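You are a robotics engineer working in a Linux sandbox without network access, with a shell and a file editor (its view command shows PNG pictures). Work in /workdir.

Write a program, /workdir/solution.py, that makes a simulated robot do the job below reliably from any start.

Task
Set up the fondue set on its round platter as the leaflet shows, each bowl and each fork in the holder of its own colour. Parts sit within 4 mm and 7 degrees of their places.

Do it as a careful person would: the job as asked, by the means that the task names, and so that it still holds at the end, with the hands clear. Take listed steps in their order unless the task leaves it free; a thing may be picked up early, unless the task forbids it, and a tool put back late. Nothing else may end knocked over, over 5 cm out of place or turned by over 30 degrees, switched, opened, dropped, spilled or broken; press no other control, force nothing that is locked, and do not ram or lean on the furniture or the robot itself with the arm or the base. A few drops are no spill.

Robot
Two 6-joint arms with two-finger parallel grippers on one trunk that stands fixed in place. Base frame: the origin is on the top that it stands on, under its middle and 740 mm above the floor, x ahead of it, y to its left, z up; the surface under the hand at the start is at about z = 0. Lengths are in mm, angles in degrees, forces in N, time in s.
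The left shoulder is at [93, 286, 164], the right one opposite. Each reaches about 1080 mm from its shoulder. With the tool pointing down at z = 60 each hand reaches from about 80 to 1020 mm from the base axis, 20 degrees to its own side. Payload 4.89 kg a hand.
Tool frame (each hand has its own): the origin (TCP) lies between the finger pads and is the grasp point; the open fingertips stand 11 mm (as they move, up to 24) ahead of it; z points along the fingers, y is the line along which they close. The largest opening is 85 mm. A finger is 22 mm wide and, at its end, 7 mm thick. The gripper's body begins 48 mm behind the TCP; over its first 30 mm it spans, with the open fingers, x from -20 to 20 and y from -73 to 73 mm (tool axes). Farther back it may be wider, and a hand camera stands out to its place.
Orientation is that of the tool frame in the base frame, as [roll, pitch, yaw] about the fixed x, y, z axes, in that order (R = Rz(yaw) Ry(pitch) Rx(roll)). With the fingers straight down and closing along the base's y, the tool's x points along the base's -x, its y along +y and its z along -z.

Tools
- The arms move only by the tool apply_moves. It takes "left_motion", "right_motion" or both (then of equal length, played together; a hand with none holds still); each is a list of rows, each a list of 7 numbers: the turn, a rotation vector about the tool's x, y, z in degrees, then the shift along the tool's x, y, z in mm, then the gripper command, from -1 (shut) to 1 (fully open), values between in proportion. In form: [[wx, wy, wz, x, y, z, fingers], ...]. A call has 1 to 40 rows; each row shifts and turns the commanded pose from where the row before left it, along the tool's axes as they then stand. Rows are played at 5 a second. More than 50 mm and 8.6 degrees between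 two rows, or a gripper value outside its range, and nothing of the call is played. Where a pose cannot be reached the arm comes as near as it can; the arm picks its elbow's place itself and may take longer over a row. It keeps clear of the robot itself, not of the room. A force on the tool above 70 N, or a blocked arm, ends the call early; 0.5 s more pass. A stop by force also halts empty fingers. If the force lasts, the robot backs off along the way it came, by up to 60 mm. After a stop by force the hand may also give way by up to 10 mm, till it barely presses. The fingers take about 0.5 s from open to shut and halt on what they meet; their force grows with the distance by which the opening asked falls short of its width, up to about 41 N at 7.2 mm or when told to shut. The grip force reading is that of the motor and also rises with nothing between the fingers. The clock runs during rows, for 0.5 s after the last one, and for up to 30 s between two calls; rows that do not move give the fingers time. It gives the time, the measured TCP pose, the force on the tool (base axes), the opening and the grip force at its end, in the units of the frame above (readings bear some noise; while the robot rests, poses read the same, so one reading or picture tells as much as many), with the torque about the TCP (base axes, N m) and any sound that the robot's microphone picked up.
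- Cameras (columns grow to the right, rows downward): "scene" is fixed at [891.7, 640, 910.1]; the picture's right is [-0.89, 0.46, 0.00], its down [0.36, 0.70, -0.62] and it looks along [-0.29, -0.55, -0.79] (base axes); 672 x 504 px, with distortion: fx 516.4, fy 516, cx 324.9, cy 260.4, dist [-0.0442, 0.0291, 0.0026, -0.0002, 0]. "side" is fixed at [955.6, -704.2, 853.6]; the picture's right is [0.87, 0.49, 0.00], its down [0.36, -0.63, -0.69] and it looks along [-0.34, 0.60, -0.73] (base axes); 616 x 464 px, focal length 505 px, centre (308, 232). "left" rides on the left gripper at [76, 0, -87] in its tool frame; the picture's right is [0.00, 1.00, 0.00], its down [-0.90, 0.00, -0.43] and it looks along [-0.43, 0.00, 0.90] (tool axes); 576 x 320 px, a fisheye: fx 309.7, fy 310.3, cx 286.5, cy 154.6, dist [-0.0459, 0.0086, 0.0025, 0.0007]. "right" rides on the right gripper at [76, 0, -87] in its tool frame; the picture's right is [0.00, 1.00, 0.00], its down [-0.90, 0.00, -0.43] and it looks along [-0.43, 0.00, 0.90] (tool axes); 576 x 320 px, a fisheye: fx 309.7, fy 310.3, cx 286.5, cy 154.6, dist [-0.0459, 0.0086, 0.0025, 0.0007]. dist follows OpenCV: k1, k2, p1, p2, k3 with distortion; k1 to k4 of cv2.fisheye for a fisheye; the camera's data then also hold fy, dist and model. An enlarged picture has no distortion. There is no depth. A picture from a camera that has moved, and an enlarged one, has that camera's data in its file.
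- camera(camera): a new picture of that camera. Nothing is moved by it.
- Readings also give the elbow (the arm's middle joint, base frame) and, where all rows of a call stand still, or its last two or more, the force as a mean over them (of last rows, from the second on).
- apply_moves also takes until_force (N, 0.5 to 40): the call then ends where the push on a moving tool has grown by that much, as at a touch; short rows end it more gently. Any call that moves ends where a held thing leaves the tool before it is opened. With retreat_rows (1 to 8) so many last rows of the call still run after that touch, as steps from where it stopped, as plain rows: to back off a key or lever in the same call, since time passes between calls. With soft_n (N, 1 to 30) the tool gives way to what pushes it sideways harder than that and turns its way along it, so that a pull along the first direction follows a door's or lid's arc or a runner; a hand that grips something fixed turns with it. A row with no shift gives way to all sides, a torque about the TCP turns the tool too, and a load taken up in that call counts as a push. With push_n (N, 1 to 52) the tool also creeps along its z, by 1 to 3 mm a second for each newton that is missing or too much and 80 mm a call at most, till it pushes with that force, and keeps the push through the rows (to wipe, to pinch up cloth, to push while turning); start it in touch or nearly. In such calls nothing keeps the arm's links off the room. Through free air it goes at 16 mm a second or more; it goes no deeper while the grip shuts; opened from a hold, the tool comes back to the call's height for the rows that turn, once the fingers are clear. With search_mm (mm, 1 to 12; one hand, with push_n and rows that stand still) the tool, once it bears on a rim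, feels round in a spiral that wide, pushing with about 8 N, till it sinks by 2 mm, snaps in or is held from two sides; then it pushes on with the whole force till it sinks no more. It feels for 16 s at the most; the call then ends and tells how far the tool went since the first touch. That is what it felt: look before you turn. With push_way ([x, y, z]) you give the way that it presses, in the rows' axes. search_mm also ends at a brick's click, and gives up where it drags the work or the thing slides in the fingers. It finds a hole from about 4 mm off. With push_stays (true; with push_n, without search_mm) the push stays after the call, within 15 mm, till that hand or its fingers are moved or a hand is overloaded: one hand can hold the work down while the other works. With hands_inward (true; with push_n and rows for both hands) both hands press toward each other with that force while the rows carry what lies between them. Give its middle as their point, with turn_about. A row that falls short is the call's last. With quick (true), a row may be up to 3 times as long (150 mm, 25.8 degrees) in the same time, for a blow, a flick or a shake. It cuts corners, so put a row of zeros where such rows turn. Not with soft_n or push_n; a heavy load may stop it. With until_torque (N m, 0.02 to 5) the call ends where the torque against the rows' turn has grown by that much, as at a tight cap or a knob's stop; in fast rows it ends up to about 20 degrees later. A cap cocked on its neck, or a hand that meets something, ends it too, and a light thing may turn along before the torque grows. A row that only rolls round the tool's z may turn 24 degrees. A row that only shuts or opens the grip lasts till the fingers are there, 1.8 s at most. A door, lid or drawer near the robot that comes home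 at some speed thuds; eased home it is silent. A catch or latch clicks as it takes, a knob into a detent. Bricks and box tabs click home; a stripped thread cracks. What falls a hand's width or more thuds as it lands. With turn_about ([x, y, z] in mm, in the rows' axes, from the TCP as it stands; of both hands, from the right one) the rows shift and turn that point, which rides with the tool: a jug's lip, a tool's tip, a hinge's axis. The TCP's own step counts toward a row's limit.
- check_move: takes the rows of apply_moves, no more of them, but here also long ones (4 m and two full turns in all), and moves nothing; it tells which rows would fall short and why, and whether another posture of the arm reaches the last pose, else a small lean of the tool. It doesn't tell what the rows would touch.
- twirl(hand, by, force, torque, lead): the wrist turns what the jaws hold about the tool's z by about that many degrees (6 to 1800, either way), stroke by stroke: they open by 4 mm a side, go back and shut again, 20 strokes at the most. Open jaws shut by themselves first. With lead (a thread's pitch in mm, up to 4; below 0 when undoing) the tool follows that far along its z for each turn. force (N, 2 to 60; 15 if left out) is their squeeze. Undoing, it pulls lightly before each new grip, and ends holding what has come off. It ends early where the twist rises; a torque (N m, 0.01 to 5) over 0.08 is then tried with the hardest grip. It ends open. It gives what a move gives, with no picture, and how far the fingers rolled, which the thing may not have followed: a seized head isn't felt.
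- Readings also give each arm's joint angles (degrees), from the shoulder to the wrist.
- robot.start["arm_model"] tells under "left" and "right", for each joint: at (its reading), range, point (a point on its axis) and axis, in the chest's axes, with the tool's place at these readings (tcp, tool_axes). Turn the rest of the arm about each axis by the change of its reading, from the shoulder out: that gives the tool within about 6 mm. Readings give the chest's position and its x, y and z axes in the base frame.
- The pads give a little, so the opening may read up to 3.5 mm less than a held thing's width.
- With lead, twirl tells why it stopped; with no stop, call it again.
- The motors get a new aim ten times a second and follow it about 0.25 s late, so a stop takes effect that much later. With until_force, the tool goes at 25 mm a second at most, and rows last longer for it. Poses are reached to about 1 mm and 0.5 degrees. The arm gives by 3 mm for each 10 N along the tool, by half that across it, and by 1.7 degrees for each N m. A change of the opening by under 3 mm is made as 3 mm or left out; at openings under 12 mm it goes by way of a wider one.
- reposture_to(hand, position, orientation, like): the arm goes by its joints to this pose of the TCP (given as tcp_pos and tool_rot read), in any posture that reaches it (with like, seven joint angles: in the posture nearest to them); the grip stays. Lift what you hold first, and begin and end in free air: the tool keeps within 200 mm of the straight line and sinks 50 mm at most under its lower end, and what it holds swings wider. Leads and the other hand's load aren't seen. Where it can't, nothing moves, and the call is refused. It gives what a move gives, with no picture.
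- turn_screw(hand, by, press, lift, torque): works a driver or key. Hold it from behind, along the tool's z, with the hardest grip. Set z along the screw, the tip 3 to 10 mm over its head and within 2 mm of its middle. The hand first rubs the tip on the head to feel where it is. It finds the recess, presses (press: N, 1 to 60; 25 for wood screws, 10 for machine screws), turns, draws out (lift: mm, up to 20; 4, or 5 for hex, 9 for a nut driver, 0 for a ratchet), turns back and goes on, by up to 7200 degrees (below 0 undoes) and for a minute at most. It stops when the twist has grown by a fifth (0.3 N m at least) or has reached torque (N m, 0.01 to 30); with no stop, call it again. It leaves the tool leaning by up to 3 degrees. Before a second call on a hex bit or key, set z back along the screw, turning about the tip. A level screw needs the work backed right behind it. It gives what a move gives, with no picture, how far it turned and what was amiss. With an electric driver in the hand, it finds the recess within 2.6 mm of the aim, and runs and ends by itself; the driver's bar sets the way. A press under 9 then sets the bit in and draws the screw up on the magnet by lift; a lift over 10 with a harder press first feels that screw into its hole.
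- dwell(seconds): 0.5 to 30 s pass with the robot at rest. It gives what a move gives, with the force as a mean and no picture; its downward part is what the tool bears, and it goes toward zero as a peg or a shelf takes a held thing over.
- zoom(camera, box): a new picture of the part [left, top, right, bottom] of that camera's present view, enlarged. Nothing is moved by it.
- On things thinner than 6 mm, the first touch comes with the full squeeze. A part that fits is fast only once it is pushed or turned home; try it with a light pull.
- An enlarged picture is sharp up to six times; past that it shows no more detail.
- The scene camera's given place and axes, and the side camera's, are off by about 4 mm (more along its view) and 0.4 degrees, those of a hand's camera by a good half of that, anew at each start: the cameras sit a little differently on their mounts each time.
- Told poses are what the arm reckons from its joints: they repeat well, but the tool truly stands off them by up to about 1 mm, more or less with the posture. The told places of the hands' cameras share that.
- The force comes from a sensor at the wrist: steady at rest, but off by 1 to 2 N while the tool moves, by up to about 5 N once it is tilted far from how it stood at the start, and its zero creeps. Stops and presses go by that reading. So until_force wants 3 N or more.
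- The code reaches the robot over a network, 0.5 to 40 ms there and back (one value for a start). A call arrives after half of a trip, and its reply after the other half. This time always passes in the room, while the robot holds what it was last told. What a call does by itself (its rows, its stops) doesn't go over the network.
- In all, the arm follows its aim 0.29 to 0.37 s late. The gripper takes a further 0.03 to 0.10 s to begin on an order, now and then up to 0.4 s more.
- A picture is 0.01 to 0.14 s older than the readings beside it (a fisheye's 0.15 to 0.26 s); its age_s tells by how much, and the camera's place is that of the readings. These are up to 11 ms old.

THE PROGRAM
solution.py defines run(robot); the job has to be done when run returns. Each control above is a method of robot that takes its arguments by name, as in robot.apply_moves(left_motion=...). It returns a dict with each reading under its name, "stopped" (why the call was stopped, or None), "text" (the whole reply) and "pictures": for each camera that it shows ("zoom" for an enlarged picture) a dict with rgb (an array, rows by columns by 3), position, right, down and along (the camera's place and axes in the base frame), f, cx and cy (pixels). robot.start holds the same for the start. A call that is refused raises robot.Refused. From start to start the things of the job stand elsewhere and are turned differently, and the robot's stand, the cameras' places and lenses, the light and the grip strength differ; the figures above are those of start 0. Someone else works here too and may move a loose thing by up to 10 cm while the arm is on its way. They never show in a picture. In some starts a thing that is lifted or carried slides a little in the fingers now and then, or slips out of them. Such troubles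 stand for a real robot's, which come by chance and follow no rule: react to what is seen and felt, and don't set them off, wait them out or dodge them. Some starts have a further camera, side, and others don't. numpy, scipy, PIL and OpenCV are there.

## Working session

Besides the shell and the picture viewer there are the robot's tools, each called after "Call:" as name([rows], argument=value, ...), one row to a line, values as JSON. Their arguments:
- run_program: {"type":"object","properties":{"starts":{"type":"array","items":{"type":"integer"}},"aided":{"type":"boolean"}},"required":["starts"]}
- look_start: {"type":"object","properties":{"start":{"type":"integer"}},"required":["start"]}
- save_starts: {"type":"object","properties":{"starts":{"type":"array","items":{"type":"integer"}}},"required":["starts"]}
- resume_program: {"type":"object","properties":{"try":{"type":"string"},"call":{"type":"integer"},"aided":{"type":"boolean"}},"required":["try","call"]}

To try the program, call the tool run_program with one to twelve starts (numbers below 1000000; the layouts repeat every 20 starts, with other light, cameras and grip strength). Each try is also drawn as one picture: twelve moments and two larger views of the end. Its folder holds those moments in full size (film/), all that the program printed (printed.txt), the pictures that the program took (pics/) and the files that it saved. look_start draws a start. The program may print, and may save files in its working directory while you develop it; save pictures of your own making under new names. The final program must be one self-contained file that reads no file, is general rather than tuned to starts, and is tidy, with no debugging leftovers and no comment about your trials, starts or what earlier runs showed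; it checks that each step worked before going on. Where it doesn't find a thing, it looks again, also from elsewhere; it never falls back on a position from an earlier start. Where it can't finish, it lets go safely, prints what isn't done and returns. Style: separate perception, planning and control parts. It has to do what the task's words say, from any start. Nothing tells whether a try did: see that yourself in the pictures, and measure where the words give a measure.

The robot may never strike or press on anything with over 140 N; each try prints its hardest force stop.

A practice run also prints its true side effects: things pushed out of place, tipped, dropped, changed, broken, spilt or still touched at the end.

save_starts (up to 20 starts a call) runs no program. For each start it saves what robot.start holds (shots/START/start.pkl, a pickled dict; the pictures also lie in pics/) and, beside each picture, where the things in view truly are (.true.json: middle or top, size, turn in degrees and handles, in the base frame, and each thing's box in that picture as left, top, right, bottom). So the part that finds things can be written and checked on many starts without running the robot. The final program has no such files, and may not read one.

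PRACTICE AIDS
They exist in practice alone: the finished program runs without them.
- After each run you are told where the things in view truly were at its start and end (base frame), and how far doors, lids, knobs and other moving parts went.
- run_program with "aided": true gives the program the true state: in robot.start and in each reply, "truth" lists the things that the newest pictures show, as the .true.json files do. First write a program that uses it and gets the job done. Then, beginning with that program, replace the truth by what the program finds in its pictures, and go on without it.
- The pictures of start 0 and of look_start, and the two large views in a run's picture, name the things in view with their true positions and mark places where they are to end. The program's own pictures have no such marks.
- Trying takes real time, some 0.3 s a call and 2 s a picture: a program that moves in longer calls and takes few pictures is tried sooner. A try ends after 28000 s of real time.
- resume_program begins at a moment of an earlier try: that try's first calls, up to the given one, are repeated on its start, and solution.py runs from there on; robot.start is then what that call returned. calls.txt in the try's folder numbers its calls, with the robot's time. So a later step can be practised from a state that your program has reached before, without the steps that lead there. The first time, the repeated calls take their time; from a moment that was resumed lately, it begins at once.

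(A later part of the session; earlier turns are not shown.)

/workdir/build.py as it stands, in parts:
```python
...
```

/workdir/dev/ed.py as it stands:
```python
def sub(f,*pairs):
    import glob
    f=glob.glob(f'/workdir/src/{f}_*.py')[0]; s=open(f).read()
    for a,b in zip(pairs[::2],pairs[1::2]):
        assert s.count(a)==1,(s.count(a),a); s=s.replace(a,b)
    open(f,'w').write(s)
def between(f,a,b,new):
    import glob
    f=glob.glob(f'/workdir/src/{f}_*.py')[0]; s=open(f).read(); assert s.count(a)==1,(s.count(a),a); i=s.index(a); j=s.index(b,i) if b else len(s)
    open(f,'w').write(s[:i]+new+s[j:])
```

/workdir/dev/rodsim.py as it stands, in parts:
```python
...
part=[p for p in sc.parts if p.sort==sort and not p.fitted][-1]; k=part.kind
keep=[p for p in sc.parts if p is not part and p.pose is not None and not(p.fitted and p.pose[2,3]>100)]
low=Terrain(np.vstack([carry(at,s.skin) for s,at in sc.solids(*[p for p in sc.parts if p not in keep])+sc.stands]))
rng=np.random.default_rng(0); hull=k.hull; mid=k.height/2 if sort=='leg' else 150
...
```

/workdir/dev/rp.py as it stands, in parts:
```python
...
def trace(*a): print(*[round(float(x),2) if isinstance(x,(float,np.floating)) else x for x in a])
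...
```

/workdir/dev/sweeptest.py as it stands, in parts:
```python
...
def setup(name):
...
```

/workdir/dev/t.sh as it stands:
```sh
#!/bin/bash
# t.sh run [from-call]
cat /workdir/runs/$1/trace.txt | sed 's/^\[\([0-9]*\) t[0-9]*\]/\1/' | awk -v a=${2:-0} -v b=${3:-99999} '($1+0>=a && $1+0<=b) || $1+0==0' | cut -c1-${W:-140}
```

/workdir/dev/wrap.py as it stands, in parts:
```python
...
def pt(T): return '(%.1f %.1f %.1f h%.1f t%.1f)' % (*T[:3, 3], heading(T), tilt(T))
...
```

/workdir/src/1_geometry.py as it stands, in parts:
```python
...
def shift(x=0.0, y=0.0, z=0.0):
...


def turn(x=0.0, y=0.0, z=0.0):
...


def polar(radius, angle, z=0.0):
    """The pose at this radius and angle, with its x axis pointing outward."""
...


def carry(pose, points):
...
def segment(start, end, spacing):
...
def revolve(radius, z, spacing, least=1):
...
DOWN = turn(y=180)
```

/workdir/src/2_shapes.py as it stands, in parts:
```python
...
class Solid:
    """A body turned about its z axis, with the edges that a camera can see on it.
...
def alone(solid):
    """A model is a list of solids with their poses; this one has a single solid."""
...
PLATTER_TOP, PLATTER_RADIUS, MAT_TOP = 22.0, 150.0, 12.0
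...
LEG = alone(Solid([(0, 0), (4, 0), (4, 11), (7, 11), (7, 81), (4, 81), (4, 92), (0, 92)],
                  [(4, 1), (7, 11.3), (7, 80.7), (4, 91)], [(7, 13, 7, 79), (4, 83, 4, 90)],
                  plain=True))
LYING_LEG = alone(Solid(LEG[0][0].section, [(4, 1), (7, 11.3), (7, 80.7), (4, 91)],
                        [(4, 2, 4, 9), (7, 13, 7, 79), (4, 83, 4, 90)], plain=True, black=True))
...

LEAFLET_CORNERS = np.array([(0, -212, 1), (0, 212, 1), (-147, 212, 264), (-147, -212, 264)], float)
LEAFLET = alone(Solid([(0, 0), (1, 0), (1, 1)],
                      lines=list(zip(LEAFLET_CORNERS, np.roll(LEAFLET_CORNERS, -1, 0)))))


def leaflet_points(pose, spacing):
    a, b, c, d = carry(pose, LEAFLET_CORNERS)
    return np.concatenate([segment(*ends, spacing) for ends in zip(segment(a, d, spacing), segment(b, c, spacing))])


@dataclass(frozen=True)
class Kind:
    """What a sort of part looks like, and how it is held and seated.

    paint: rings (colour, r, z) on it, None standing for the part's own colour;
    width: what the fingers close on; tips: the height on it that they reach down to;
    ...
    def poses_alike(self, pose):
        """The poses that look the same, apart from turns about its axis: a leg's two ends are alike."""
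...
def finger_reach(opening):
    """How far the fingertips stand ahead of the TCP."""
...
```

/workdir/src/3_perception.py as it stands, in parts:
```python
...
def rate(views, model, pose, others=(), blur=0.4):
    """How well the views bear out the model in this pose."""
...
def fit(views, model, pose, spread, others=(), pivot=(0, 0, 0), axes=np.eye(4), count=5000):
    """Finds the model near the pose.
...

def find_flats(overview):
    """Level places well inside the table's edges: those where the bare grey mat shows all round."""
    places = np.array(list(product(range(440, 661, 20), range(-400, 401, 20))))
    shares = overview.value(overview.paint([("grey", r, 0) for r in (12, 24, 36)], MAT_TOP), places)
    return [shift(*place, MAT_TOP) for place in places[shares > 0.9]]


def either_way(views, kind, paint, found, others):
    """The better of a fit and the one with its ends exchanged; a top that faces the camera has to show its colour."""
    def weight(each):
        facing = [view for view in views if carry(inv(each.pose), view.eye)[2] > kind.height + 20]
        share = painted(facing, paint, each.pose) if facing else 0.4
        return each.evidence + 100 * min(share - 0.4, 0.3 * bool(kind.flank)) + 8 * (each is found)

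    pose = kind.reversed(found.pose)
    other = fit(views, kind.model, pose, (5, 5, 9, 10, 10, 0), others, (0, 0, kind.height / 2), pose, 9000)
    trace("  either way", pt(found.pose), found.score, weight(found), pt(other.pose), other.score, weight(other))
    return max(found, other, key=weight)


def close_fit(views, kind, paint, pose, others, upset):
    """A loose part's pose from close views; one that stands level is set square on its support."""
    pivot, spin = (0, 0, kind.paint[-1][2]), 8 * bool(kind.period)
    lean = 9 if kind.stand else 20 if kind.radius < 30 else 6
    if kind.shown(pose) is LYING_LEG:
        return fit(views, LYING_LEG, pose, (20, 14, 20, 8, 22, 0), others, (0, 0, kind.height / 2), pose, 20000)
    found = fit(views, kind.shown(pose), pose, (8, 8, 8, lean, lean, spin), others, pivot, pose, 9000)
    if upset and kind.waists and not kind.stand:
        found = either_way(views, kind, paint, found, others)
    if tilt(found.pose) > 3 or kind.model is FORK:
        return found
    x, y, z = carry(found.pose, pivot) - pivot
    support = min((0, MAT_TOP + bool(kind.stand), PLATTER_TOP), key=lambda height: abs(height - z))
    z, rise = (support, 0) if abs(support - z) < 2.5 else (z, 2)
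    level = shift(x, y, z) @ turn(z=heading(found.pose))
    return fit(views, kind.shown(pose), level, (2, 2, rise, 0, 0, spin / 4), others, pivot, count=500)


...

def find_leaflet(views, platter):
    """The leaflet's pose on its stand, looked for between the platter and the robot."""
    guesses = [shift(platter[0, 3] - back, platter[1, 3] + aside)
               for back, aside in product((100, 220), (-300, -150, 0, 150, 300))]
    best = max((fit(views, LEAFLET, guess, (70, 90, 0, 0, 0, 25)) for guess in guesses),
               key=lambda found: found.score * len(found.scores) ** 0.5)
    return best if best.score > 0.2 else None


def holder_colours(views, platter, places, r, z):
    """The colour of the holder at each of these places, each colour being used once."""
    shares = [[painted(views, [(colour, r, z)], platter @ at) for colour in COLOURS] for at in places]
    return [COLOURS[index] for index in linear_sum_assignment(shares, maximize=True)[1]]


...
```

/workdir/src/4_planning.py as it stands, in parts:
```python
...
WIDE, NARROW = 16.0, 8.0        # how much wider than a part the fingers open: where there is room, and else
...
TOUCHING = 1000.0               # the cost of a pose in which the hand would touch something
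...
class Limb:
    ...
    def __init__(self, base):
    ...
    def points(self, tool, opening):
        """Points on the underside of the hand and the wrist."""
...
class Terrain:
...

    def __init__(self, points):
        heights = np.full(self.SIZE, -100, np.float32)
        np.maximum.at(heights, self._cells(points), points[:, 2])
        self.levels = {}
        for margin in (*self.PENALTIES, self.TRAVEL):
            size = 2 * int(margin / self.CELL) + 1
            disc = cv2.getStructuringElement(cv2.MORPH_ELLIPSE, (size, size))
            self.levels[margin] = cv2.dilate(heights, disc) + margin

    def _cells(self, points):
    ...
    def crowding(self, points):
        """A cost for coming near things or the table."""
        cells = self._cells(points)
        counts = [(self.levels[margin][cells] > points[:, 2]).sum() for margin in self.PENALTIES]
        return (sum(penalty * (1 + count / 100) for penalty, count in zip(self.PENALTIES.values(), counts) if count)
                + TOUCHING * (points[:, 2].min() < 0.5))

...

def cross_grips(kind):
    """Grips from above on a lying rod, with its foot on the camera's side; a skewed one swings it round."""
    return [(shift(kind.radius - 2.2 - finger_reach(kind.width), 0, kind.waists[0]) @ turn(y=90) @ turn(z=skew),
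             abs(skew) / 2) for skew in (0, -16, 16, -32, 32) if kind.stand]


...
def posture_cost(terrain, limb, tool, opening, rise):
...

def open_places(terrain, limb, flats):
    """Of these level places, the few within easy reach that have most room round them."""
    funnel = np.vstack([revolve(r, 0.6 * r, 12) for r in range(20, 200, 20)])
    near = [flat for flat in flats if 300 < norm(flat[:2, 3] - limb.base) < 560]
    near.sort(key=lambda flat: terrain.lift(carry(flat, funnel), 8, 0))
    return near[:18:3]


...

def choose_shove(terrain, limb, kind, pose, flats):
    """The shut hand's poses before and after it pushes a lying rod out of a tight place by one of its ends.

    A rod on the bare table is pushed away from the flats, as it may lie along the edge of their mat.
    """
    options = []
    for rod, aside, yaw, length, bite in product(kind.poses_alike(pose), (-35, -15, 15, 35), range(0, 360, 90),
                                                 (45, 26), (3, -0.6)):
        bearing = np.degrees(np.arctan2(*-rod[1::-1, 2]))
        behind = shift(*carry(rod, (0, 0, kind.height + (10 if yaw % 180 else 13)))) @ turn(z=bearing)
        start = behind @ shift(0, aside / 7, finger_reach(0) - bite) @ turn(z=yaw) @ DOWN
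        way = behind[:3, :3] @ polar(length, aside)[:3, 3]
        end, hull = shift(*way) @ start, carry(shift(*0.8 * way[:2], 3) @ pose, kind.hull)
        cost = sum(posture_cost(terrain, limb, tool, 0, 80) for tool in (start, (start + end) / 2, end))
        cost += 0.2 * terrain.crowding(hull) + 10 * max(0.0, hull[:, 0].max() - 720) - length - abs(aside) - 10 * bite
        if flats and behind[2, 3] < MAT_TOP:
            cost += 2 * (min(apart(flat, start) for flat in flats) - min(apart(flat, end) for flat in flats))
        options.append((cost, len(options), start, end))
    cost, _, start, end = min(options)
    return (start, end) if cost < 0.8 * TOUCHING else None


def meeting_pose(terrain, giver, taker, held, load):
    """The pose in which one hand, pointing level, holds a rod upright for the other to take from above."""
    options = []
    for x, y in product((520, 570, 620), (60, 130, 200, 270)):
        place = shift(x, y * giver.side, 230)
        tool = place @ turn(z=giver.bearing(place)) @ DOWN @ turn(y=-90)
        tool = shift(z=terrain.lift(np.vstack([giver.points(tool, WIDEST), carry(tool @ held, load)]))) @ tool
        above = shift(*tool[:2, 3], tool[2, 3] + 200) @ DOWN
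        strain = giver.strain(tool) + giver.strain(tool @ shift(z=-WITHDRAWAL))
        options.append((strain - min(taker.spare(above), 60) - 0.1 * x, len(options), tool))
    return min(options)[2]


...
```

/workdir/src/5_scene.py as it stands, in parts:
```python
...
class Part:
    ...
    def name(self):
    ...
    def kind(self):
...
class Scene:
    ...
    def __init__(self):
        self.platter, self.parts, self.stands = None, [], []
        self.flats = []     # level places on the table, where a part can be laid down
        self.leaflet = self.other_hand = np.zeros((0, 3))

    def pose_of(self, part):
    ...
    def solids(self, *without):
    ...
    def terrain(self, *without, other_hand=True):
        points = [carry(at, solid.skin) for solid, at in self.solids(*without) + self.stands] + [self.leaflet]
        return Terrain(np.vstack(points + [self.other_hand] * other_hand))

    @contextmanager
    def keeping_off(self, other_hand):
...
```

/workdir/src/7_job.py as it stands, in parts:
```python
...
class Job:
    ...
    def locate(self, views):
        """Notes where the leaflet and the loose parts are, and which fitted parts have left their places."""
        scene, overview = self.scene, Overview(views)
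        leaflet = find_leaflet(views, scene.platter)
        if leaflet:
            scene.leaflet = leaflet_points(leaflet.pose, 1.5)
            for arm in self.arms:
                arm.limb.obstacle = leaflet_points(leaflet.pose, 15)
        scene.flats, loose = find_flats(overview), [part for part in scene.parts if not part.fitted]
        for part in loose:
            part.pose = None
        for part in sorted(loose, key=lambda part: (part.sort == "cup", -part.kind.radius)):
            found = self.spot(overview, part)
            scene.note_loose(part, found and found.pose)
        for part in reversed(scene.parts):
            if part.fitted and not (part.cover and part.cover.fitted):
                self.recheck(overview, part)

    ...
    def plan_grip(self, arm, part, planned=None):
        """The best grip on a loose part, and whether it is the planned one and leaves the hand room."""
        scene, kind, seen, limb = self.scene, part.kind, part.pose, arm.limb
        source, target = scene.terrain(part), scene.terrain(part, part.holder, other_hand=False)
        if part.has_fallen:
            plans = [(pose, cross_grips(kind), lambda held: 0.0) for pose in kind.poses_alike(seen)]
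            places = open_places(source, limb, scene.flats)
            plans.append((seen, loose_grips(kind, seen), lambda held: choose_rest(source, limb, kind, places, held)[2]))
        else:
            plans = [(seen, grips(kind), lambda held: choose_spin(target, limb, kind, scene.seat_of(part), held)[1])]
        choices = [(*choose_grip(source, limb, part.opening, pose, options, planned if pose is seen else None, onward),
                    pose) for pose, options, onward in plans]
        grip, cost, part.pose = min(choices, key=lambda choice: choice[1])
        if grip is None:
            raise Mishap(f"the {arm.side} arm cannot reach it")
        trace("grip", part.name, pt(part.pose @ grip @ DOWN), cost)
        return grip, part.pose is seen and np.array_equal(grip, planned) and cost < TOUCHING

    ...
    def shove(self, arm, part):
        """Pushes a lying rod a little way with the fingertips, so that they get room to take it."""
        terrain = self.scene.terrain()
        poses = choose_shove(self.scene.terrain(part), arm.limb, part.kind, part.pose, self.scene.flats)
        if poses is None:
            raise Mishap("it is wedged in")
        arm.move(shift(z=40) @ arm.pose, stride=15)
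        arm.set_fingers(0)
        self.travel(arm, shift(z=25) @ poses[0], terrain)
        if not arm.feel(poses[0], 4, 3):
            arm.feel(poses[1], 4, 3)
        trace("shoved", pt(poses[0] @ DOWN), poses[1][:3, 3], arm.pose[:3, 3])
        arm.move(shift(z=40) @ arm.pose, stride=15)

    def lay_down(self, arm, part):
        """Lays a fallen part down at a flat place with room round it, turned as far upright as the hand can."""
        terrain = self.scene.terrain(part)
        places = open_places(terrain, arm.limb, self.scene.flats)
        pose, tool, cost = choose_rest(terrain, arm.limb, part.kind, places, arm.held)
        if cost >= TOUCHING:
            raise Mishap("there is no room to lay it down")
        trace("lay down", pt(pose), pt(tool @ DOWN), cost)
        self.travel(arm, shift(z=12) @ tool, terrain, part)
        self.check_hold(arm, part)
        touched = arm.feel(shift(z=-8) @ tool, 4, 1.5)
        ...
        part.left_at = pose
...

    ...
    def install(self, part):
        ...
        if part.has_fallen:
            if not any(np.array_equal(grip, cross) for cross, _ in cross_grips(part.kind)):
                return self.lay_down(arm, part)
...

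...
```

View /workdir/v/a.png

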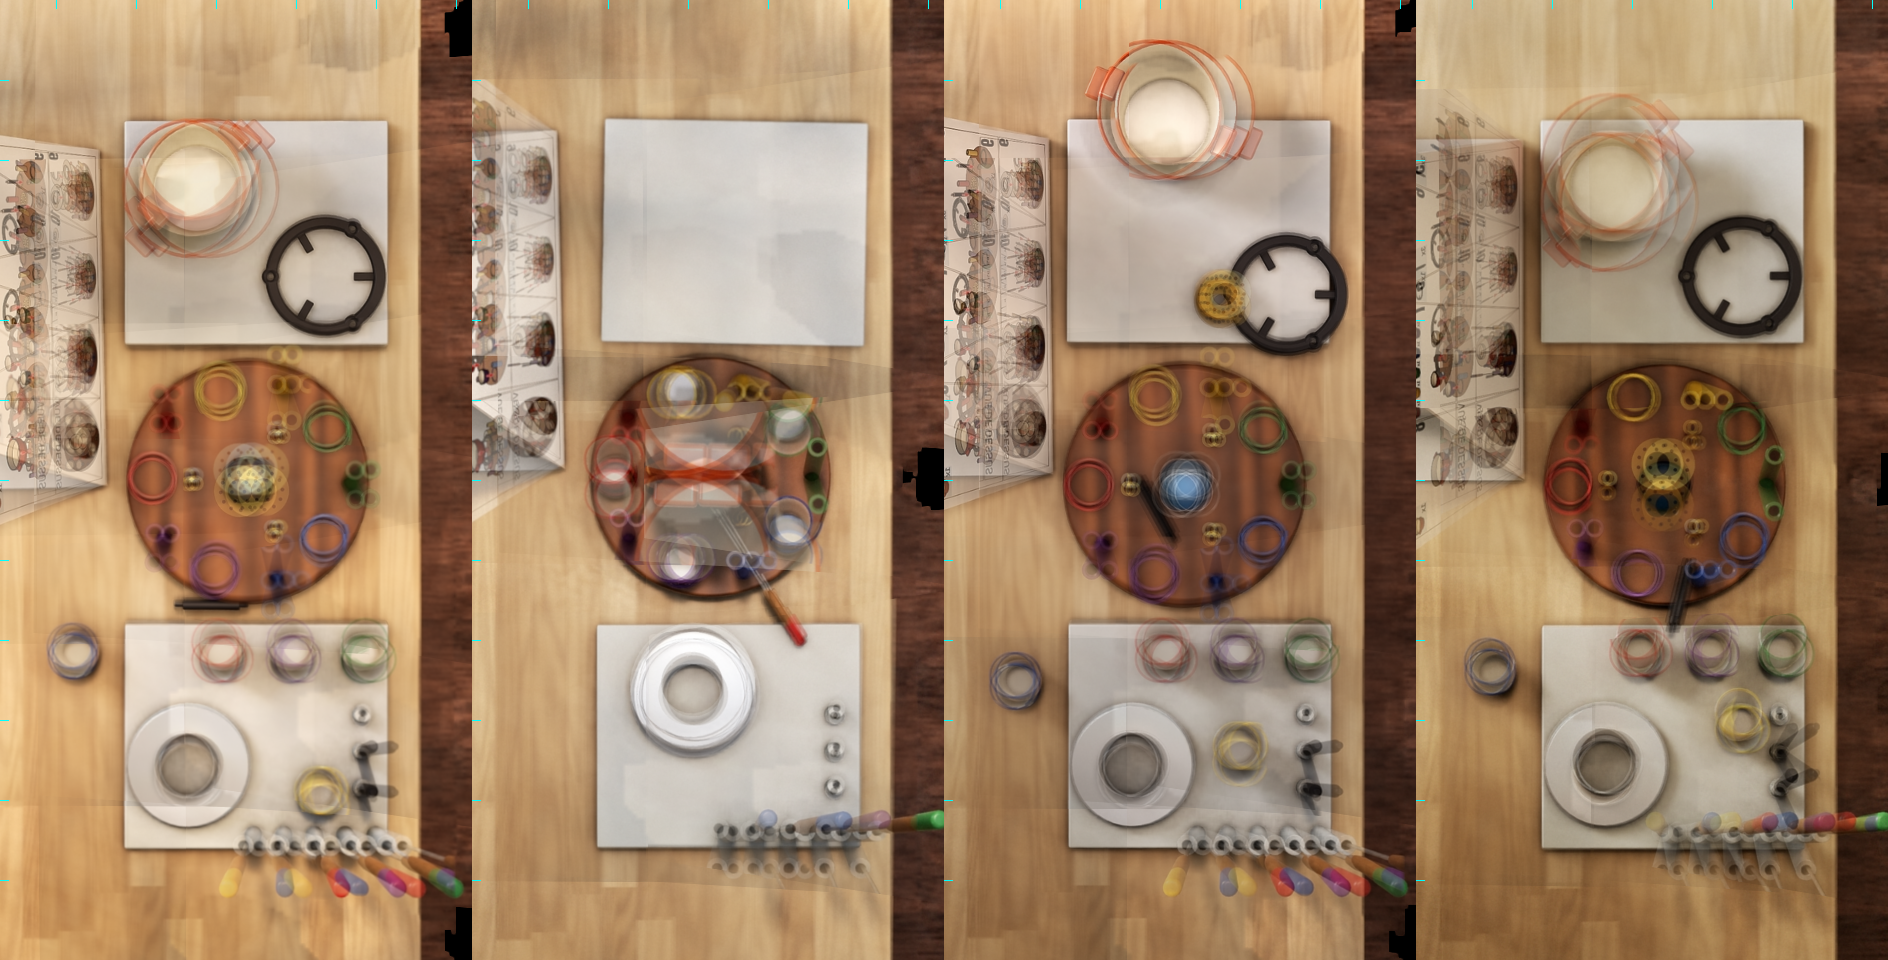

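```bash
cd /workdir && cat > /tmp/e.py <<'E'
exec(open('dev/ed.py').read())
between(2,'LEAFLET_CORNERS = ','@dataclass(frozen=True)','''LEAFLET_CORNERS = np.array([(0, -212, 1), (0, 212, 1), (-147, 212, 264), (-147, -212, 264)], float)
MAT_CORNERS = np.array([(164 * x, 139.5 * y, MAT_TOP) for x, y in ((1, -1), (1, 1), (-1, 1), (-1, -1))])


def board(corners):
    """The model of a flat thing with these four corners."""
    return alone(Solid([(0, 0), (1, 0), (1, 1)], lines=list(zip(corners, np.roll(corners, -1, 0)))))


def board_points(corners, spacing):
    a, b, c, d = corners
    return np.concatenate([segment(*ends, spacing) for ends in zip(segment(a, d, spacing), segment(b, c, spacing))])


''')
between(3,'def find_flats(','def either_way(','')
between(3,'def find_leaflet(','def holder_colours(','''def find_board(views, corners, guesses, spread):
    """The corners of a flat thing near one of these poses, as a list with one entry or none."""
    best = max((fit(views, board(corners), guess, spread) for guess in guesses),
               key=lambda found: found.score * len(found.scores) ** 0.5)
    trace("  board", pt(best.pose), best.score)
    return [carry(best.pose, corners)] if best.score > 0.2 else []


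def find_leaflet(views, platter):
    """The leaflet on its stand, looked for between the platter and the robot."""
    guesses = [shift(platter[0, 3] - back, platter[1, 3] + aside)
               for back, aside in product((100, 220), (-300, -150, 0, 150, 300))]
    return find_board(views, LEAFLET_CORNERS, guesses, (70, 90, 0, 0, 0, 25))


def find_mats(views, platter):
    """The mats that the parts come on, looked for on both sides of the platter."""
    guesses = [[shift(platter[0, 3] + ahead, platter[1, 3] + side) for ahead in (-50, 0, 50)] for side in (-320, 320)]
    return [mat for poses in guesses for mat in find_board(views, MAT_CORNERS, poses, (35, 50, 0, 0, 0, 8))]


''')
sub(4,'''def cross_grips(kind):
    """Grips from above on a lying rod, with its foot on the camera's side; a skewed one swings it round."""
    return [(shift(kind.radius - 2.2 - finger_reach(kind.width), 0, kind.waists[0]) @ turn(y=90) @ turn(z=skew),
             abs(skew) / 2) for skew in (0, -16, 16, -32, 32) if kind.stand]
''','''def cross_grip(kind):
    """The grip from above on a lying rod, with its foot on the camera's side, by which it can be handed over."""
    return shift(kind.radius - 2.2 - finger_reach(kind.width), 0, kind.waists[0]) @ turn(y=90)
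''',
'''def open_places(terrain, limb, flats):
    """Of these level places, the few within easy reach that have most room round them."""
    funnel = np.vstack([revolve(r, 0.6 * r, 12) for r in range(20, 200, 20)])
''','''def open_places(terrain, limb, mats):
    """The few places well inside the mats and within easy reach that have most room round them."""
    funnel = np.vstack([revolve(r, 0.6 * r, 12) for r in range(20, 200, 20)])
    flats = [shift(*point) for mat in mats for point in board_points((2 * mat + mat.mean(0)) / 3, 20)]
''')
between(4,'def choose_shove(','def meeting_pose(','''def choose_shove(terrain, limb, kind, pose):
    """The shut hand's poses before and after it pushes a lying rod by one end, to where it can be gripped."""
    options = []
    for rod, aside, length in product(kind.poses_alike(pose), (-35, -15, 0, 15, 35), (26, 40, 60)):
        bearing = np.degrees(np.arctan2(*-rod[1::-1, 2]))
        way, moved = polar(length, bearing + aside)[:3, 3], shift(*polar(length - 8, bearing + aside / 2)[:2, 3]) @ pose
        hull = carry(shift(z=3) @ moved, kind.hull)
        room = min(posture_cost(terrain, limb, end @ cross_grip(kind), kind.width + NARROW, 80)
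                   for end in kind.poses_alike(moved))
        gain = 0.2 * min(room + terrain.crowding(hull), 2 * TOUCHING) + 10 * max(0.0, hull[:, 0].max() - 720)
        for yaw, bite, offset in product(range(0, 360, 90), (3, -0.6), {0, aside / 7}):
            tips = shift(*carry(rod, (0, 0, kind.height + (10 if yaw % 180 else 13)))) @ turn(z=bearing)
            start = tips @ shift(0, offset, finger_reach(0) - bite) @ turn(z=yaw) @ DOWN
            cost = max(posture_cost(terrain, limb, shift(*share * way) @ start, 0, 80) for share in (0, 0.5, 1))
            if cost < TOUCHING:
                options.append((cost + gain - 10 * bite - abs(aside), len(options), start, shift(*way) @ start))
    return min(options)[2:] if options else None


''')
sub(5,'''        self.platter, self.parts, self.stands = None, [], []
        self.flats = []     # level places on the table, where a part can be laid down
        self.leaflet = self.other_hand = np.zeros((0, 3))
''','''        self.platter, self.parts, self.stands = None, [], []
        self.mats, self.leaflet = [], []    # these flat things are known by their corners
        self.other_hand = np.zeros((0, 3))
''',
'''self.solids(*without) + self.stands] + [self.leaflet]
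''','''self.solids(*without) + self.stands]
        points += [board_points(corners, 1.5) for corners in self.leaflet]
        points += [board_points(corners - (0, 0, 2), 1.5) for corners in self.mats]
''')
sub(7,'''        leaflet = find_leaflet(views, scene.platter)
        if leaflet:
            scene.leaflet = leaflet_points(leaflet.pose, 1.5)
            for arm in self.arms:
                arm.limb.obstacle = leaflet_points(leaflet.pose, 15)
        scene.flats, loose = find_flats(overview), [part for part in scene.parts if not part.fitted]
''','''        scene.mats, scene.leaflet = find_mats(views, scene.platter), find_leaflet(views, scene.platter) or scene.leaflet
        for arm, corners in product(self.arms, scene.leaflet):
            arm.limb.obstacle = board_points(corners, 15)
        loose = [part for part in scene.parts if not part.fitted]
''','Notes where the leaflet and the loose parts are','Notes where the mats, the leaflet and the loose parts are',
'''            plans = [(pose, cross_grips(kind), lambda held: 0.0) for pose in kind.poses_alike(seen)]
            places = open_places(source, limb, scene.flats)
''','''            plans = [(pose, [(cross_grip(kind), 0.0)], lambda held: 0.0) for pose in kind.poses_alike(seen) if kind.stand]
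            places = open_places(source, limb, scene.mats)
''','part.kind, part.pose, self.scene.flats)','part.kind, part.pose)','arm.limb, self.scene.flats)','arm.limb, self.scene.mats)',
'if not any(np.array_equal(grip, cross) for cross, _ in cross_grips(part.kind)):','if not np.array_equal(grip, cross_grip(part.kind)):')
sub(3,'''        return fit(views, LYING_LEG, pose, (20, 14, 20, 8, 22, 0), others, (0, 0, kind.height / 2), pose, 20000)
''','''        found = fit(views, LYING_LEG, pose, (20, 14, 20, 8, 22, 0), others, (0, 0, kind.height / 2), pose, 20000)
        return max(found, rate(views, LEG, found.pose, others), key=lambda each: min(each.scores, default=0))
''')
E
python3 /tmp/e.py && cat > /tmp/a.py <<'E'
exec(open('dev/sweeptest.py').read().split("if __name__")[0])
for name in('037_start17_183','037_start3_1058','037_start12_848','037_start5_154','037_start8_193','037_start1_312'):
    job,vs,d=setup(name); t0=time.time(); m=find_mats(vs,d['platter']); print(name,len(m),time.time()-t0)
E
python3 /tmp/a.py; grep -n "flats\|cross_grips\|leaflet_points" src/*.py dev/j7.py dev/rodsim.py | cut -c1-120
```

```text
  board (549.6 -309.6 -0.0 h0.0 t0.0) 0.55
  board (549.5 319.6 -0.0 h0.0 t0.0) 0.45
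037_start17_183 2 3.3434247970581055
  board (557.5 -310.2 -0.0 h1.0 t0.0) 0.61
  board (549.6 319.8 -0.0 h0.0 t0.0) 0.46
037_start3_1058 2 3.0015981197357178
  board (547.7 -311.5 -0.0 h0.3 t0.0) 0.43
  board (549.2 319.4 -0.0 h-0.0 t0.0) 0.48
037_start12_848 2 2.831852436065674
  board (549.7 -311.2 -0.0 h-0.0 t0.0) 0.51
  board (550.8 320.6 -0.0 h0.1 t0.0) 0.43
037_start5_154 2 2.9781599044799805
  board (549.4 -310.1 -0.0 h-0.0 t0.0) 0.56
  board (550.0 320.3 -0.0 h0.1 t0.0) 0.43
037_start8_193 2 2.8181300163269043
  board (549.9 -310.4 -0.0 h0.1 t0.0) 0.55
  board (550.3 319.3 -0.0 h-0.1 t0.0) 0.47
037_start1_312 2 2.982330560684204
src/4_planning.py:256:    flats = [shift(*point) for mat in mats for point in board_points((2 * mat + mat.mean(0)) / 3, 
src/4_planning.py:257:    near = [flat for flat in flats if 300 < norm(flat[:2, 3] - limb.base) < 560]
dev/rodsim.py:7:    job.locate(vs); pickle.dump(([(p.pose,p.fitted) for p in sc.parts],[a for _,a in sc.stands],[s.heigh
dev/rodsim.py:8:P,S,H,sc.flats,sc.leaflet,ob=pickle.load(open(cache,'rb')); del vs,d
dev/rodsim.py:31:    cross=cost<TOUCHING and any(np.array_equal(g,c) for c,_ in cross_grips(k))
dev/rodsim.py:33:    if cost>=TOUCHING: part.pose=T; S=choose_shove(sc.terrain(part),arm.limb,k,T,sc.flats); print('none
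```

```bash
cd /workdir && cat > /tmp/e.py <<'E'
exec(open('dev/ed.py').read())
sub(4,'''    def __init__(self, points):
        heights =''','''    def __init__(self, points, mats):
        self.floor = np.full(self.SIZE, 0.5, np.float32)
        for corners in mats:
            cv2.fillConvexPoly(self.floor, np.int32(np.column_stack(self._cells(corners)[::-1])), MAT_TOP - 2)
        heights =''',
'''TOUCHING * (points[:, 2].min() < 0.5))''','''TOUCHING * (points[:, 2] < self.floor[cells]).any())''',
'''    """A cost for coming near things or the table."""''','''    """A cost for coming near things, or for touching the table or a mat."""''')
sub(5,'''        points += [board_points(corners - (0, 0, 2), 1.5) for corners in self.mats]
''','','[self.other_hand] * other_hand))','[self.other_hand] * other_hand), self.mats)')
E
python3 /tmp/e.py && sed -i 's/sc\.flats/sc.mats/g; s/any(np.array_equal(g,c) for c,_ in cross_grips(k))/np.array_equal(g,cross_grip(k))/; s/,k,T,sc.mats)/,k,T)/; s/+sc.stands\]))/+sc.stands]),())/' dev/rodsim.py && rm -f /tmp/scene_*.pkl && cat >> dev/rodsim.py <<'E'
if name.endswith('17_183'):
    for c,h in(((493,156),0.3),((502,158),-1.3),((540,160),0),((430,172),0),((680,172),0),((722,300),90)):
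        T=shift(*c,7)@turn(z=h)@turn(y=90)@shift(z=-46); part.pose=T; arm=job.arms[0]; got=[]; job.plan_grip(arm,part); part.pose=T
        t0=time.time(); S=choose_shove(sc.terrain(part),arm.limb,k,T); print(c,got[-1][2:],S and (S[0][:3,3],(S[1]-S[0])[:3,3]),time.time()-t0)
E
(timeout 570 python3 dev/rodsim.py leg 037_start3_174 50 on > /tmp/r1.txt 2>&1 & timeout 570 python3 dev/rodsim.py leg 037_start17_183 1 > /tmp/r2.txt 2>&1; wait; cat /tmp/r1.txt /tmp/r2.txt)
```

```text
none (array([ 42.3 , -41.44,  21.33]), array([-4. , 39.8,  0. ])) [113. -34.  29.] -49 1149.0
none None [ 72. -29.  29.] -171 1146.0
none (array([-54.19, -14.14,  21.33]), array([58.06, 15.15,  0.  ])) [55. 96. 29.] 15 1130.0
none (array([-5.56, 55.95, 21.33]), array([ 28.67, -27.9 ,   0.  ])) [ 47. -23.  29.] -79 1226.0
none (array([-27.69,  52.1 ,  24.93]), array([ -7.32, -59.55,   0.  ])) [  15. -118.   29.] -62 1141.0
none None [-19.  36.  29.] 24 1178.0
none (array([  6.23, -58.88,  21.33]), array([-18.67,  18.1 ,   0.  ])) [-83. -74.  29.] 101 1187.0
none (array([ 50.94, -29.77,  24.93]), array([-25.07,  54.51,   0.  ])) [-78.  83.  29.] -30 1172.0
[(('platter', 'NONE'), 8), (('platter', 'cross'), 20), (('platter', 'loose'), 22)]
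[(('mat', 'loose'), 1)]
(493, 156) ('(452.0 155.8 29.3 h0.3 t40.0)', np.float64(1216.0727119907526)) (array([433.99, 157.83,  28.33]), array([25.08,  6.86,  0.  ])) 0.824152946472168
(502, 158) ('(461.0 158.9 29.3 h-1.3 t40.0)', np.float64(1278.6811766915955)) (array([446.01, 159.27,  28.33]), array([25.26,  6.16,  0.  ])) 0.7345495223999023
(540, 160) ('(557.0 160.0 29.3 h-0.0 t40.0)', np.float64(1661.5440675900984)) (array([596.  , 160.  ,  28.33]), array([-25.11,   6.73,   0.  ])) 0.7180881500244141
(430, 172) ('(406.0 172.0 26.8 h-0.0 t0.0)', np.float64(1000.0881671968425)) (array([486.  , 167.  ,  28.33]), array([-49.15, -34.41,   0.  ])) 0.760871171951294
(680, 172) ('(717.6 172.0 27.3 h-0.0 t10.0)', np.float64(2168.8640963305274)) (array([739.  , 167.  ,  28.33]), array([-32.77, -22.94,   0.  ])) 0.7170546054840088
(722, 300) ('(722.0 276.0 26.8 h90.0 t0.0)', np.float64(1011.1263579022773)) (array([727.  , 244.  ,  28.33]), array([14.91, 21.3 ,  0.  ])) 0.7014126777648926
```

```bash
cd /workdir && cat > /tmp/e.py <<'E'
exec(open('dev/ed.py').read())
sub(4,'{0, aside / 7}','(-7, 0, 7)','- 10 * bite - abs(aside),','- 10 * bite + abs(offset - aside / 5) - abs(aside),')
E
python3 /tmp/e.py; (timeout 570 python3 dev/rodsim.py leg 037_start3_174 50 on > /tmp/r1.txt 2>&1 & timeout 570 python3 dev/rodsim.py leg 037_start17_183 1 > /tmp/r2.txt 2>&1; wait; cat /tmp/r1.txt /tmp/r2.txt)
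```

```text
none (array([ 43.81, -40.13,  21.33]), array([-4. , 39.8,  0. ])) [113. -34.  29.] -49 1149.0
none (array([56.39,  2.21, 24.93]), array([-23.68, -10.73,   0.  ])) [ 72. -29.  29.] -171 1146.0
none (array([-54.19, -14.14,  21.33]), array([58.06, 15.15,  0.  ])) [55. 96. 29.] 15 1130.0
none (array([-3.6 , 56.32, 21.33]), array([ 28.67, -27.9 ,   0.  ])) [ 47. -23.  29.] -79 1226.0
none (array([-33.87,  48.81,  24.93]), array([ -7.32, -59.55,   0.  ])) [  15. -118.   29.] -62 1141.0
none (array([-56.65, -17.91,  24.93]), array([13.27, 22.36,  0.  ])) [-19.  36.  29.] 24 1178.0
none (array([  4.27, -59.26,  21.33]), array([-18.67,  18.1 ,   0.  ])) [-83. -74.  29.] 101 1187.0
none (array([ 51.88, -22.21,  24.93]), array([-25.07,  54.51,   0.  ])) [-78.  83.  29.] -30 1172.0
[(('platter', 'NONE'), 8), (('platter', 'cross'), 20), (('platter', 'loose'), 22)]
[(('mat', 'loose'), 1)]
(493, 156) ('(452.0 155.8 29.3 h0.3 t40.0)', np.float64(1216.0727119907526)) (array([548.96, 163.29,  28.33]), array([-60.  ,  -0.31,   0.  ])) 1.1477711200714111
(502, 158) ('(461.0 158.9 29.3 h-1.3 t40.0)', np.float64(1278.6811766915955)) (array([558.14, 163.73,  28.33]), array([-59.98,   1.36,   0.  ])) 1.1598541736602783
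(540, 160) ('(557.0 160.0 29.3 h-0.0 t40.0)', np.float64(1661.5440675900984)) (array([596.  , 160.  ,  28.33]), array([-25.11,   6.73,   0.  ])) 1.1845500469207764
(430, 172) ('(406.0 172.0 26.8 h-0.0 t0.0)', np.float64(1000.0881671968425)) (array([486.  , 165.  ,  28.33]), array([-57.96, -15.53,   0.  ])) 1.3659770488739014
(680, 172) ('(717.6 172.0 27.3 h-0.0 t10.0)', np.float64(2168.8640963305274)) (array([739.  , 165.  ,  28.33]), array([-21.3 , -14.91,   0.  ])) 1.1741132736206055
(722, 300) ('(722.0 276.0 26.8 h90.0 t0.0)', np.float64(1011.1263579022773)) (array([729.  , 244.  ,  28.33]), array([ 6.73, 25.11,  0.  ])) 1.2453773021697998
```

```bash
cd /workdir; python3 build.py dev/res.py "CASES=[dict(T=346,RUN='037_start17',DONE=3,PL=(538.7,.6,1.7)),dict(T=352,RUN='037_start8',DONE=5,PL=(570.6,2.4,-1)),dict(T=279,RUN='037_start5',DONE=3,PL=(540.2,5.4,-1.1)),dict(T=322,RUN='037_start3',DONE=4,PL=(526.8,-4.4,-.1))]" UPTO=6 "UPSET=('leg',)"
```

```text
2120 lines
```

Call:
resume_program(try="037_start17", call=182, aided=true)

```text
start 17: the program ran to its end; ended at 902 s after 260 calls; force stops 0; side effects: none; picture: runs/041_start17/film.png
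truly, at the start (base frame, mm): fondue platter middle [538.0, 0.0, 41.0], turned 92.0 degrees; burner cup middle [423.0, -208.0, 29.0], turned 90.0 degrees; fuel gel tin middle [510.0, -205.0, 23.0], turned 90.0 degrees; burner crown middle [728.0, -397.0, 16.0], turned -45.0 degrees; trivet leg middle [680.0, 292.0, 59.0], turned 90.0 degrees; trivet leg middle [680.0, 338.0, 59.0], turned 90.0 degrees; trivet leg middle [680.0, 384.0, 59.0], turned 90.0 degrees; trivet ring middle [633.0, -255.0, 17.0], turned 90.0 degrees; fondue pan middle [475.0, -365.0, 48.0], turned 135.0 degrees; splash guard middle [465.0, 355.0, 25.0], turned 90.0 degrees; sauce bowl middle [507.0, 214.0, 30.0], turned 90.0 degrees; fondue fork middle [629.0, 442.0, 119.0], turned 90.0 degrees; sauce bowl middle [626.0, 385.0, 30.0], turned -93.0 degrees; fondue fork middle [553.0, 442.0, 119.0], turned 90.0 degrees; sauce bowl middle [680.0, 214.0, 30.0], turned 90.0 degrees; fondue fork middle [705.0, 442.0, 119.0], turned 90.0 degrees
truly, at the end (base frame, mm): fondue platter middle [538.0, 0.0, 41.0], turned 92.0 degrees; burner cup middle [538.0, -1.0, 39.0], turned 106.0 degrees; fuel gel tin middle [538.0, -2.0, 37.0], turned 111.0 degrees; burner crown middle [538.0, -1.0, 58.0], turned 27.0 degrees; trivet leg middle [570.0, 60.0, 69.0], turned -82.0 degrees; trivet leg middle [470.0, -1.0, 69.0], turned -14.0 degrees; trivet leg middle [574.0, -58.0, 69.0], turned -58.0 degrees; trivet ring middle [633.0, -255.0, 17.0], turned 90.0 degrees; fondue pan middle [475.0, -365.0, 48.0], turned 135.0 degrees; splash guard middle [465.0, 355.0, 25.0], turned 90.0 degrees; sauce bowl middle [507.0, 214.0, 30.0], turned 90.0 degrees; fondue fork middle [629.0, 442.0, 119.0], turned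 90.0 degrees; sauce bowl middle [626.0, 385.0, 30.0], turned -93.0 degrees; fondue fork middle [553.0, 442.0, 119.0], turned 90.0 degrees; sauce bowl middle [680.0, 214.0, 30.0], turned 90.0 degrees; fondue fork middle [705.0, 442.0, 119.0], turned 90.0 degrees
leg: it is wedged in
calls 260 sim 902.2 cpu 194
```

Call:
resume_program(try="037_start5", call=153, aided=true)

```text
start 5: the program ran to its end; ended at 485 s after 103 calls; force stops 0; side effects: none; picture: runs/042_start5/film.png
truly, at the start (base frame, mm): fondue platter middle [539.0, 5.0, 41.0], turned 89.0 degrees; burner cup middle [423.0, -208.0, 29.0], turned 90.0 degrees; fuel gel tin middle [510.0, -205.0, 23.0], turned 90.0 degrees; burner crown middle [724.0, -419.0, 17.0], turned -45.0 degrees; trivet leg middle [680.0, 292.0, 59.0], turned 90.0 degrees; trivet leg middle [680.0, 338.0, 59.0], turned 90.0 degrees; trivet leg middle [680.0, 384.0, 59.0], turned 90.0 degrees; trivet ring middle [633.0, -255.0, 17.0], turned 90.0 degrees; fondue pan middle [475.0, -365.0, 48.0], turned 135.0 degrees; splash guard middle [465.0, 355.0, 25.0], turned 90.0 degrees; sauce bowl middle [507.0, 214.0, 30.0], turned 90.0 degrees; fondue fork middle [629.0, 442.0, 119.0], turned 90.0 degrees; sauce bowl middle [629.0, 302.0, 30.0], turned 87.0 degrees; fondue fork middle [553.0, 442.0, 119.0], turned 90.0 degrees; sauce bowl middle [680.0, 214.0, 30.0], turned 90.0 degrees; fondue fork middle [705.0, 442.0, 119.0], turned 90.0 degrees
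truly, at the end (base frame, mm): fondue platter middle [539.0, 5.0, 41.0], turned 89.0 degrees; burner cup middle [538.0, 5.0, 39.0], turned 59.0 degrees; fuel gel tin middle [537.0, 6.0, 37.0], turned 106.0 degrees; burner crown middle [538.0, 5.0, 58.0], turned 19.0 degrees; trivet leg middle [574.0, 64.0, 69.0], turned -31.0 degrees; trivet leg middle [471.0, 6.0, 69.0], turned -16.0 degrees; trivet leg middle [572.0, -54.0, 69.0], turned -46.0 degrees; trivet ring middle [633.0, -255.0, 17.0], turned 90.0 degrees; fondue pan middle [475.0, -365.0, 48.0], turned 135.0 degrees; splash guard middle [465.0, 355.0, 25.0], turned 90.0 degrees; sauce bowl middle [507.0, 214.0, 30.0], turned 90.0 degrees; fondue fork middle [629.0, 442.0, 119.0], turned 90.0 degrees; sauce bowl middle [629.0, 302.0, 30.0], turned 87.0 degrees; fondue fork middle [553.0, 442.0, 119.0], turned 90.0 degrees; sauce bowl middle [680.0, 214.0, 30.0], turned 90.0 degrees; fondue fork middle [705.0, 442.0, 119.0], turned 90.0 degrees
calls 103 sim 485.0 cpu 52
```

```bash
cd /workdir; W=150 dev/t.sh 041_start17 74 | grep -v "there?\|spot [a-km-z]\|board" | head -60; grep -h MISHAP runs/040*/trace.txt
```

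```text
74 inspect leg (538.6 156.5 8.0 h-179.8 t90.7) [33.1 35. ] 0.98
74 grip leg (461.4 156.5 30.3 h0.2 t29.4) 1190.85
78 inspect leg (539.2 156.5 6.8 h-179.6 t89.9) [39.6 44.7] 1.0
78 grip leg (455.6 156.2 27.2 h0.4 t10.0) 2164.62
82 inspect leg (539.3 156.5 6.6 h-179.6 t89.9) [44.6 43.8] 1.0
82 grip leg (455.7 156.2 27.1 h0.4 t9.9) 2159.63
86 inspect leg (539.3 156.2 6.3 h-179.7 t90.0) [43.6 45. ] 1.0
86 grip leg (455.8 156.0 26.6 h0.3 t10.0) 2159.74
91 shoved (549.3 163.3 27.6 h-89.7 t0.0) [489.3 163.   27.6] [517.3 163.4  28.4]
120 stock (538.5 0.2 -0.7 h1.6 t0.0) 0.43
120   spot leg 0 (437.5 160.5 9.2 h0.0 t0.0) 0.21 0.96
120   spot leg 2 (415.1 154.0 -4.0 h1.4 t84.1) 0.62 1.0
122 grip leg (434.9 154.5 17.9 h1.4 t5.9) 1011.49
126 inspect leg (418.1 155.2 -3.4 h0.8 t89.9) [39.8 43.6] 1.0
126 grip leg (440.1 155.5 16.4 h0.8 t0.1) 1008.83
130 inspect leg (422.7 154.9 -4.1 h0.9 t89.3) [38.3 48.9] 1.0
130 grip leg (444.5 155.2 16.0 h0.9 t0.7) 1009.63
134 inspect leg (421.8 154.9 -4.2 h0.9 t88.8) [34.2 48.6] 1.0
134 grip leg (443.4 155.2 16.0 h0.9 t1.2) 1009.39
138 inspect leg (422.5 155.3 -3.7 h0.8 t89.6) [38.1 48. ] 1.0
138 grip leg (444.3 155.6 16.2 h0.8 t0.4) 1009.57
138 MISHAP leg it is wedged in
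169 stock (538.5 0.5 -0.7 h1.6 t0.0) 0.43
169   spot leg 2 (414.9 155.3 6.6 h0.8 t90.4) 0.61 1.0
169   spot leg 2 (506.8 156.8 5.7 h-179.1 t89.4) 0.61 1.0
171 grip leg (437.1 155.7 26.2 h0.9 t0.6) 1010.75
175 inspect leg (415.0 154.9 6.4 h0.7 t90.2) [45.3 54.8] 1.0
175 grip leg (416.3 154.9 27.2 h-179.3 t49.8) 156.12
179 inspect leg (415.2 155.0 6.6 h0.8 t90.2) [68.7 68.5] 0.96
179 grip leg (437.3 155.4 26.3 h0.8 t0.2) 1010.87
183 inspect leg (415.0 154.8 6.5 h0.8 t90.0) [46.8 53.5] 1.0
183 grip leg (420.0 155.0 28.8 h-179.2 t40.0) 121.36
187 inspect leg (414.9 155.1 6.9 h0.8 t89.9) [69.6 65.7] 0.98
187 grip leg (423.9 155.2 30.1 h0.8 t30.1) 113.69
192 shoved (516.8 163.4 28.4 h-89.2 t0.0) [456.8 162.6  28.4] [491.2 163.9  28.7]
221 stock (538.7 0.3 -0.7 h1.6 t0.0) 0.43
221   spot leg 0 (452.3 155.6 13.4 h-0.0 t0.0) 0.25 0.69
221   spot leg 2 (390.2 154.6 6.5 h0.9 t90.1) 0.65 1.0
221   spot leg 2 (482.2 156.1 6.3 h-179.1 t89.9) 0.65 1.0
221   spot leg 2 (482.2 156.2 6.1 h-178.9 t89.7) 0.66 1.0
223 grip leg (398.8 154.8 26.8 h1.1 t9.7) 87.4
227 inspect leg (482.1 156.0 6.8 h-179.0 t89.9) [50.7 58. ] 1.0
227 grip leg (412.1 154.9 26.7 h1.0 t0.3) 10.37
231 inspect leg (390.6 154.3 6.1 h1.0 t90.1) [55.8 61.1] 1.0
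231 grip leg (412.7 154.8 25.8 h1.0 t0.3) 5.37
234 at grip False [ 0.4 -0.   0.8]
235   confirm (0.1 0.1 0.2 h-0.0 t0.0) 0.64 0.99
238 lifted 13.7
239 presented (534.6 47.5 208.2 h-37.9 t0.3) [519.6  59.2 229.7]
239 grip leg (534.4 47.7 274.8 h-7.9 t0.3) 2.8
243 inspect leg (533.7 48.1 207.3 h-37.9 t0.0) [44.1 49.1] 1.0
243 grip leg (533.7 48.1 273.9 h-7.9 t0.0) -1.99
245 at grip False [-0.1 -0.4 -0.4]
246   confirm (0.2 0.2 0.3 h-0.0 t0.2) 0.46 0.99
250 seat (571.0 60.2 89.2 h46.4 t0.3) 0.0
253   held [-0.3  0.2 -0.1] [-0.  -0.4 -0. ] 0.47 [-0.4  0.2  0. ] [-0.  -0.3  0. ] 0.47
253   platter (538.2 -0.4 -0.1 h1.9 t0.0) [31.7 35.4]
255     gap True [-0.4  0.5  0. ]
260   platter (538.5 -0.4 0.2 h1.9 t0.0) [37.6 51.1]
260   free (0.6 0.6 -0.2 h0.0 t0.4) 0.62
```

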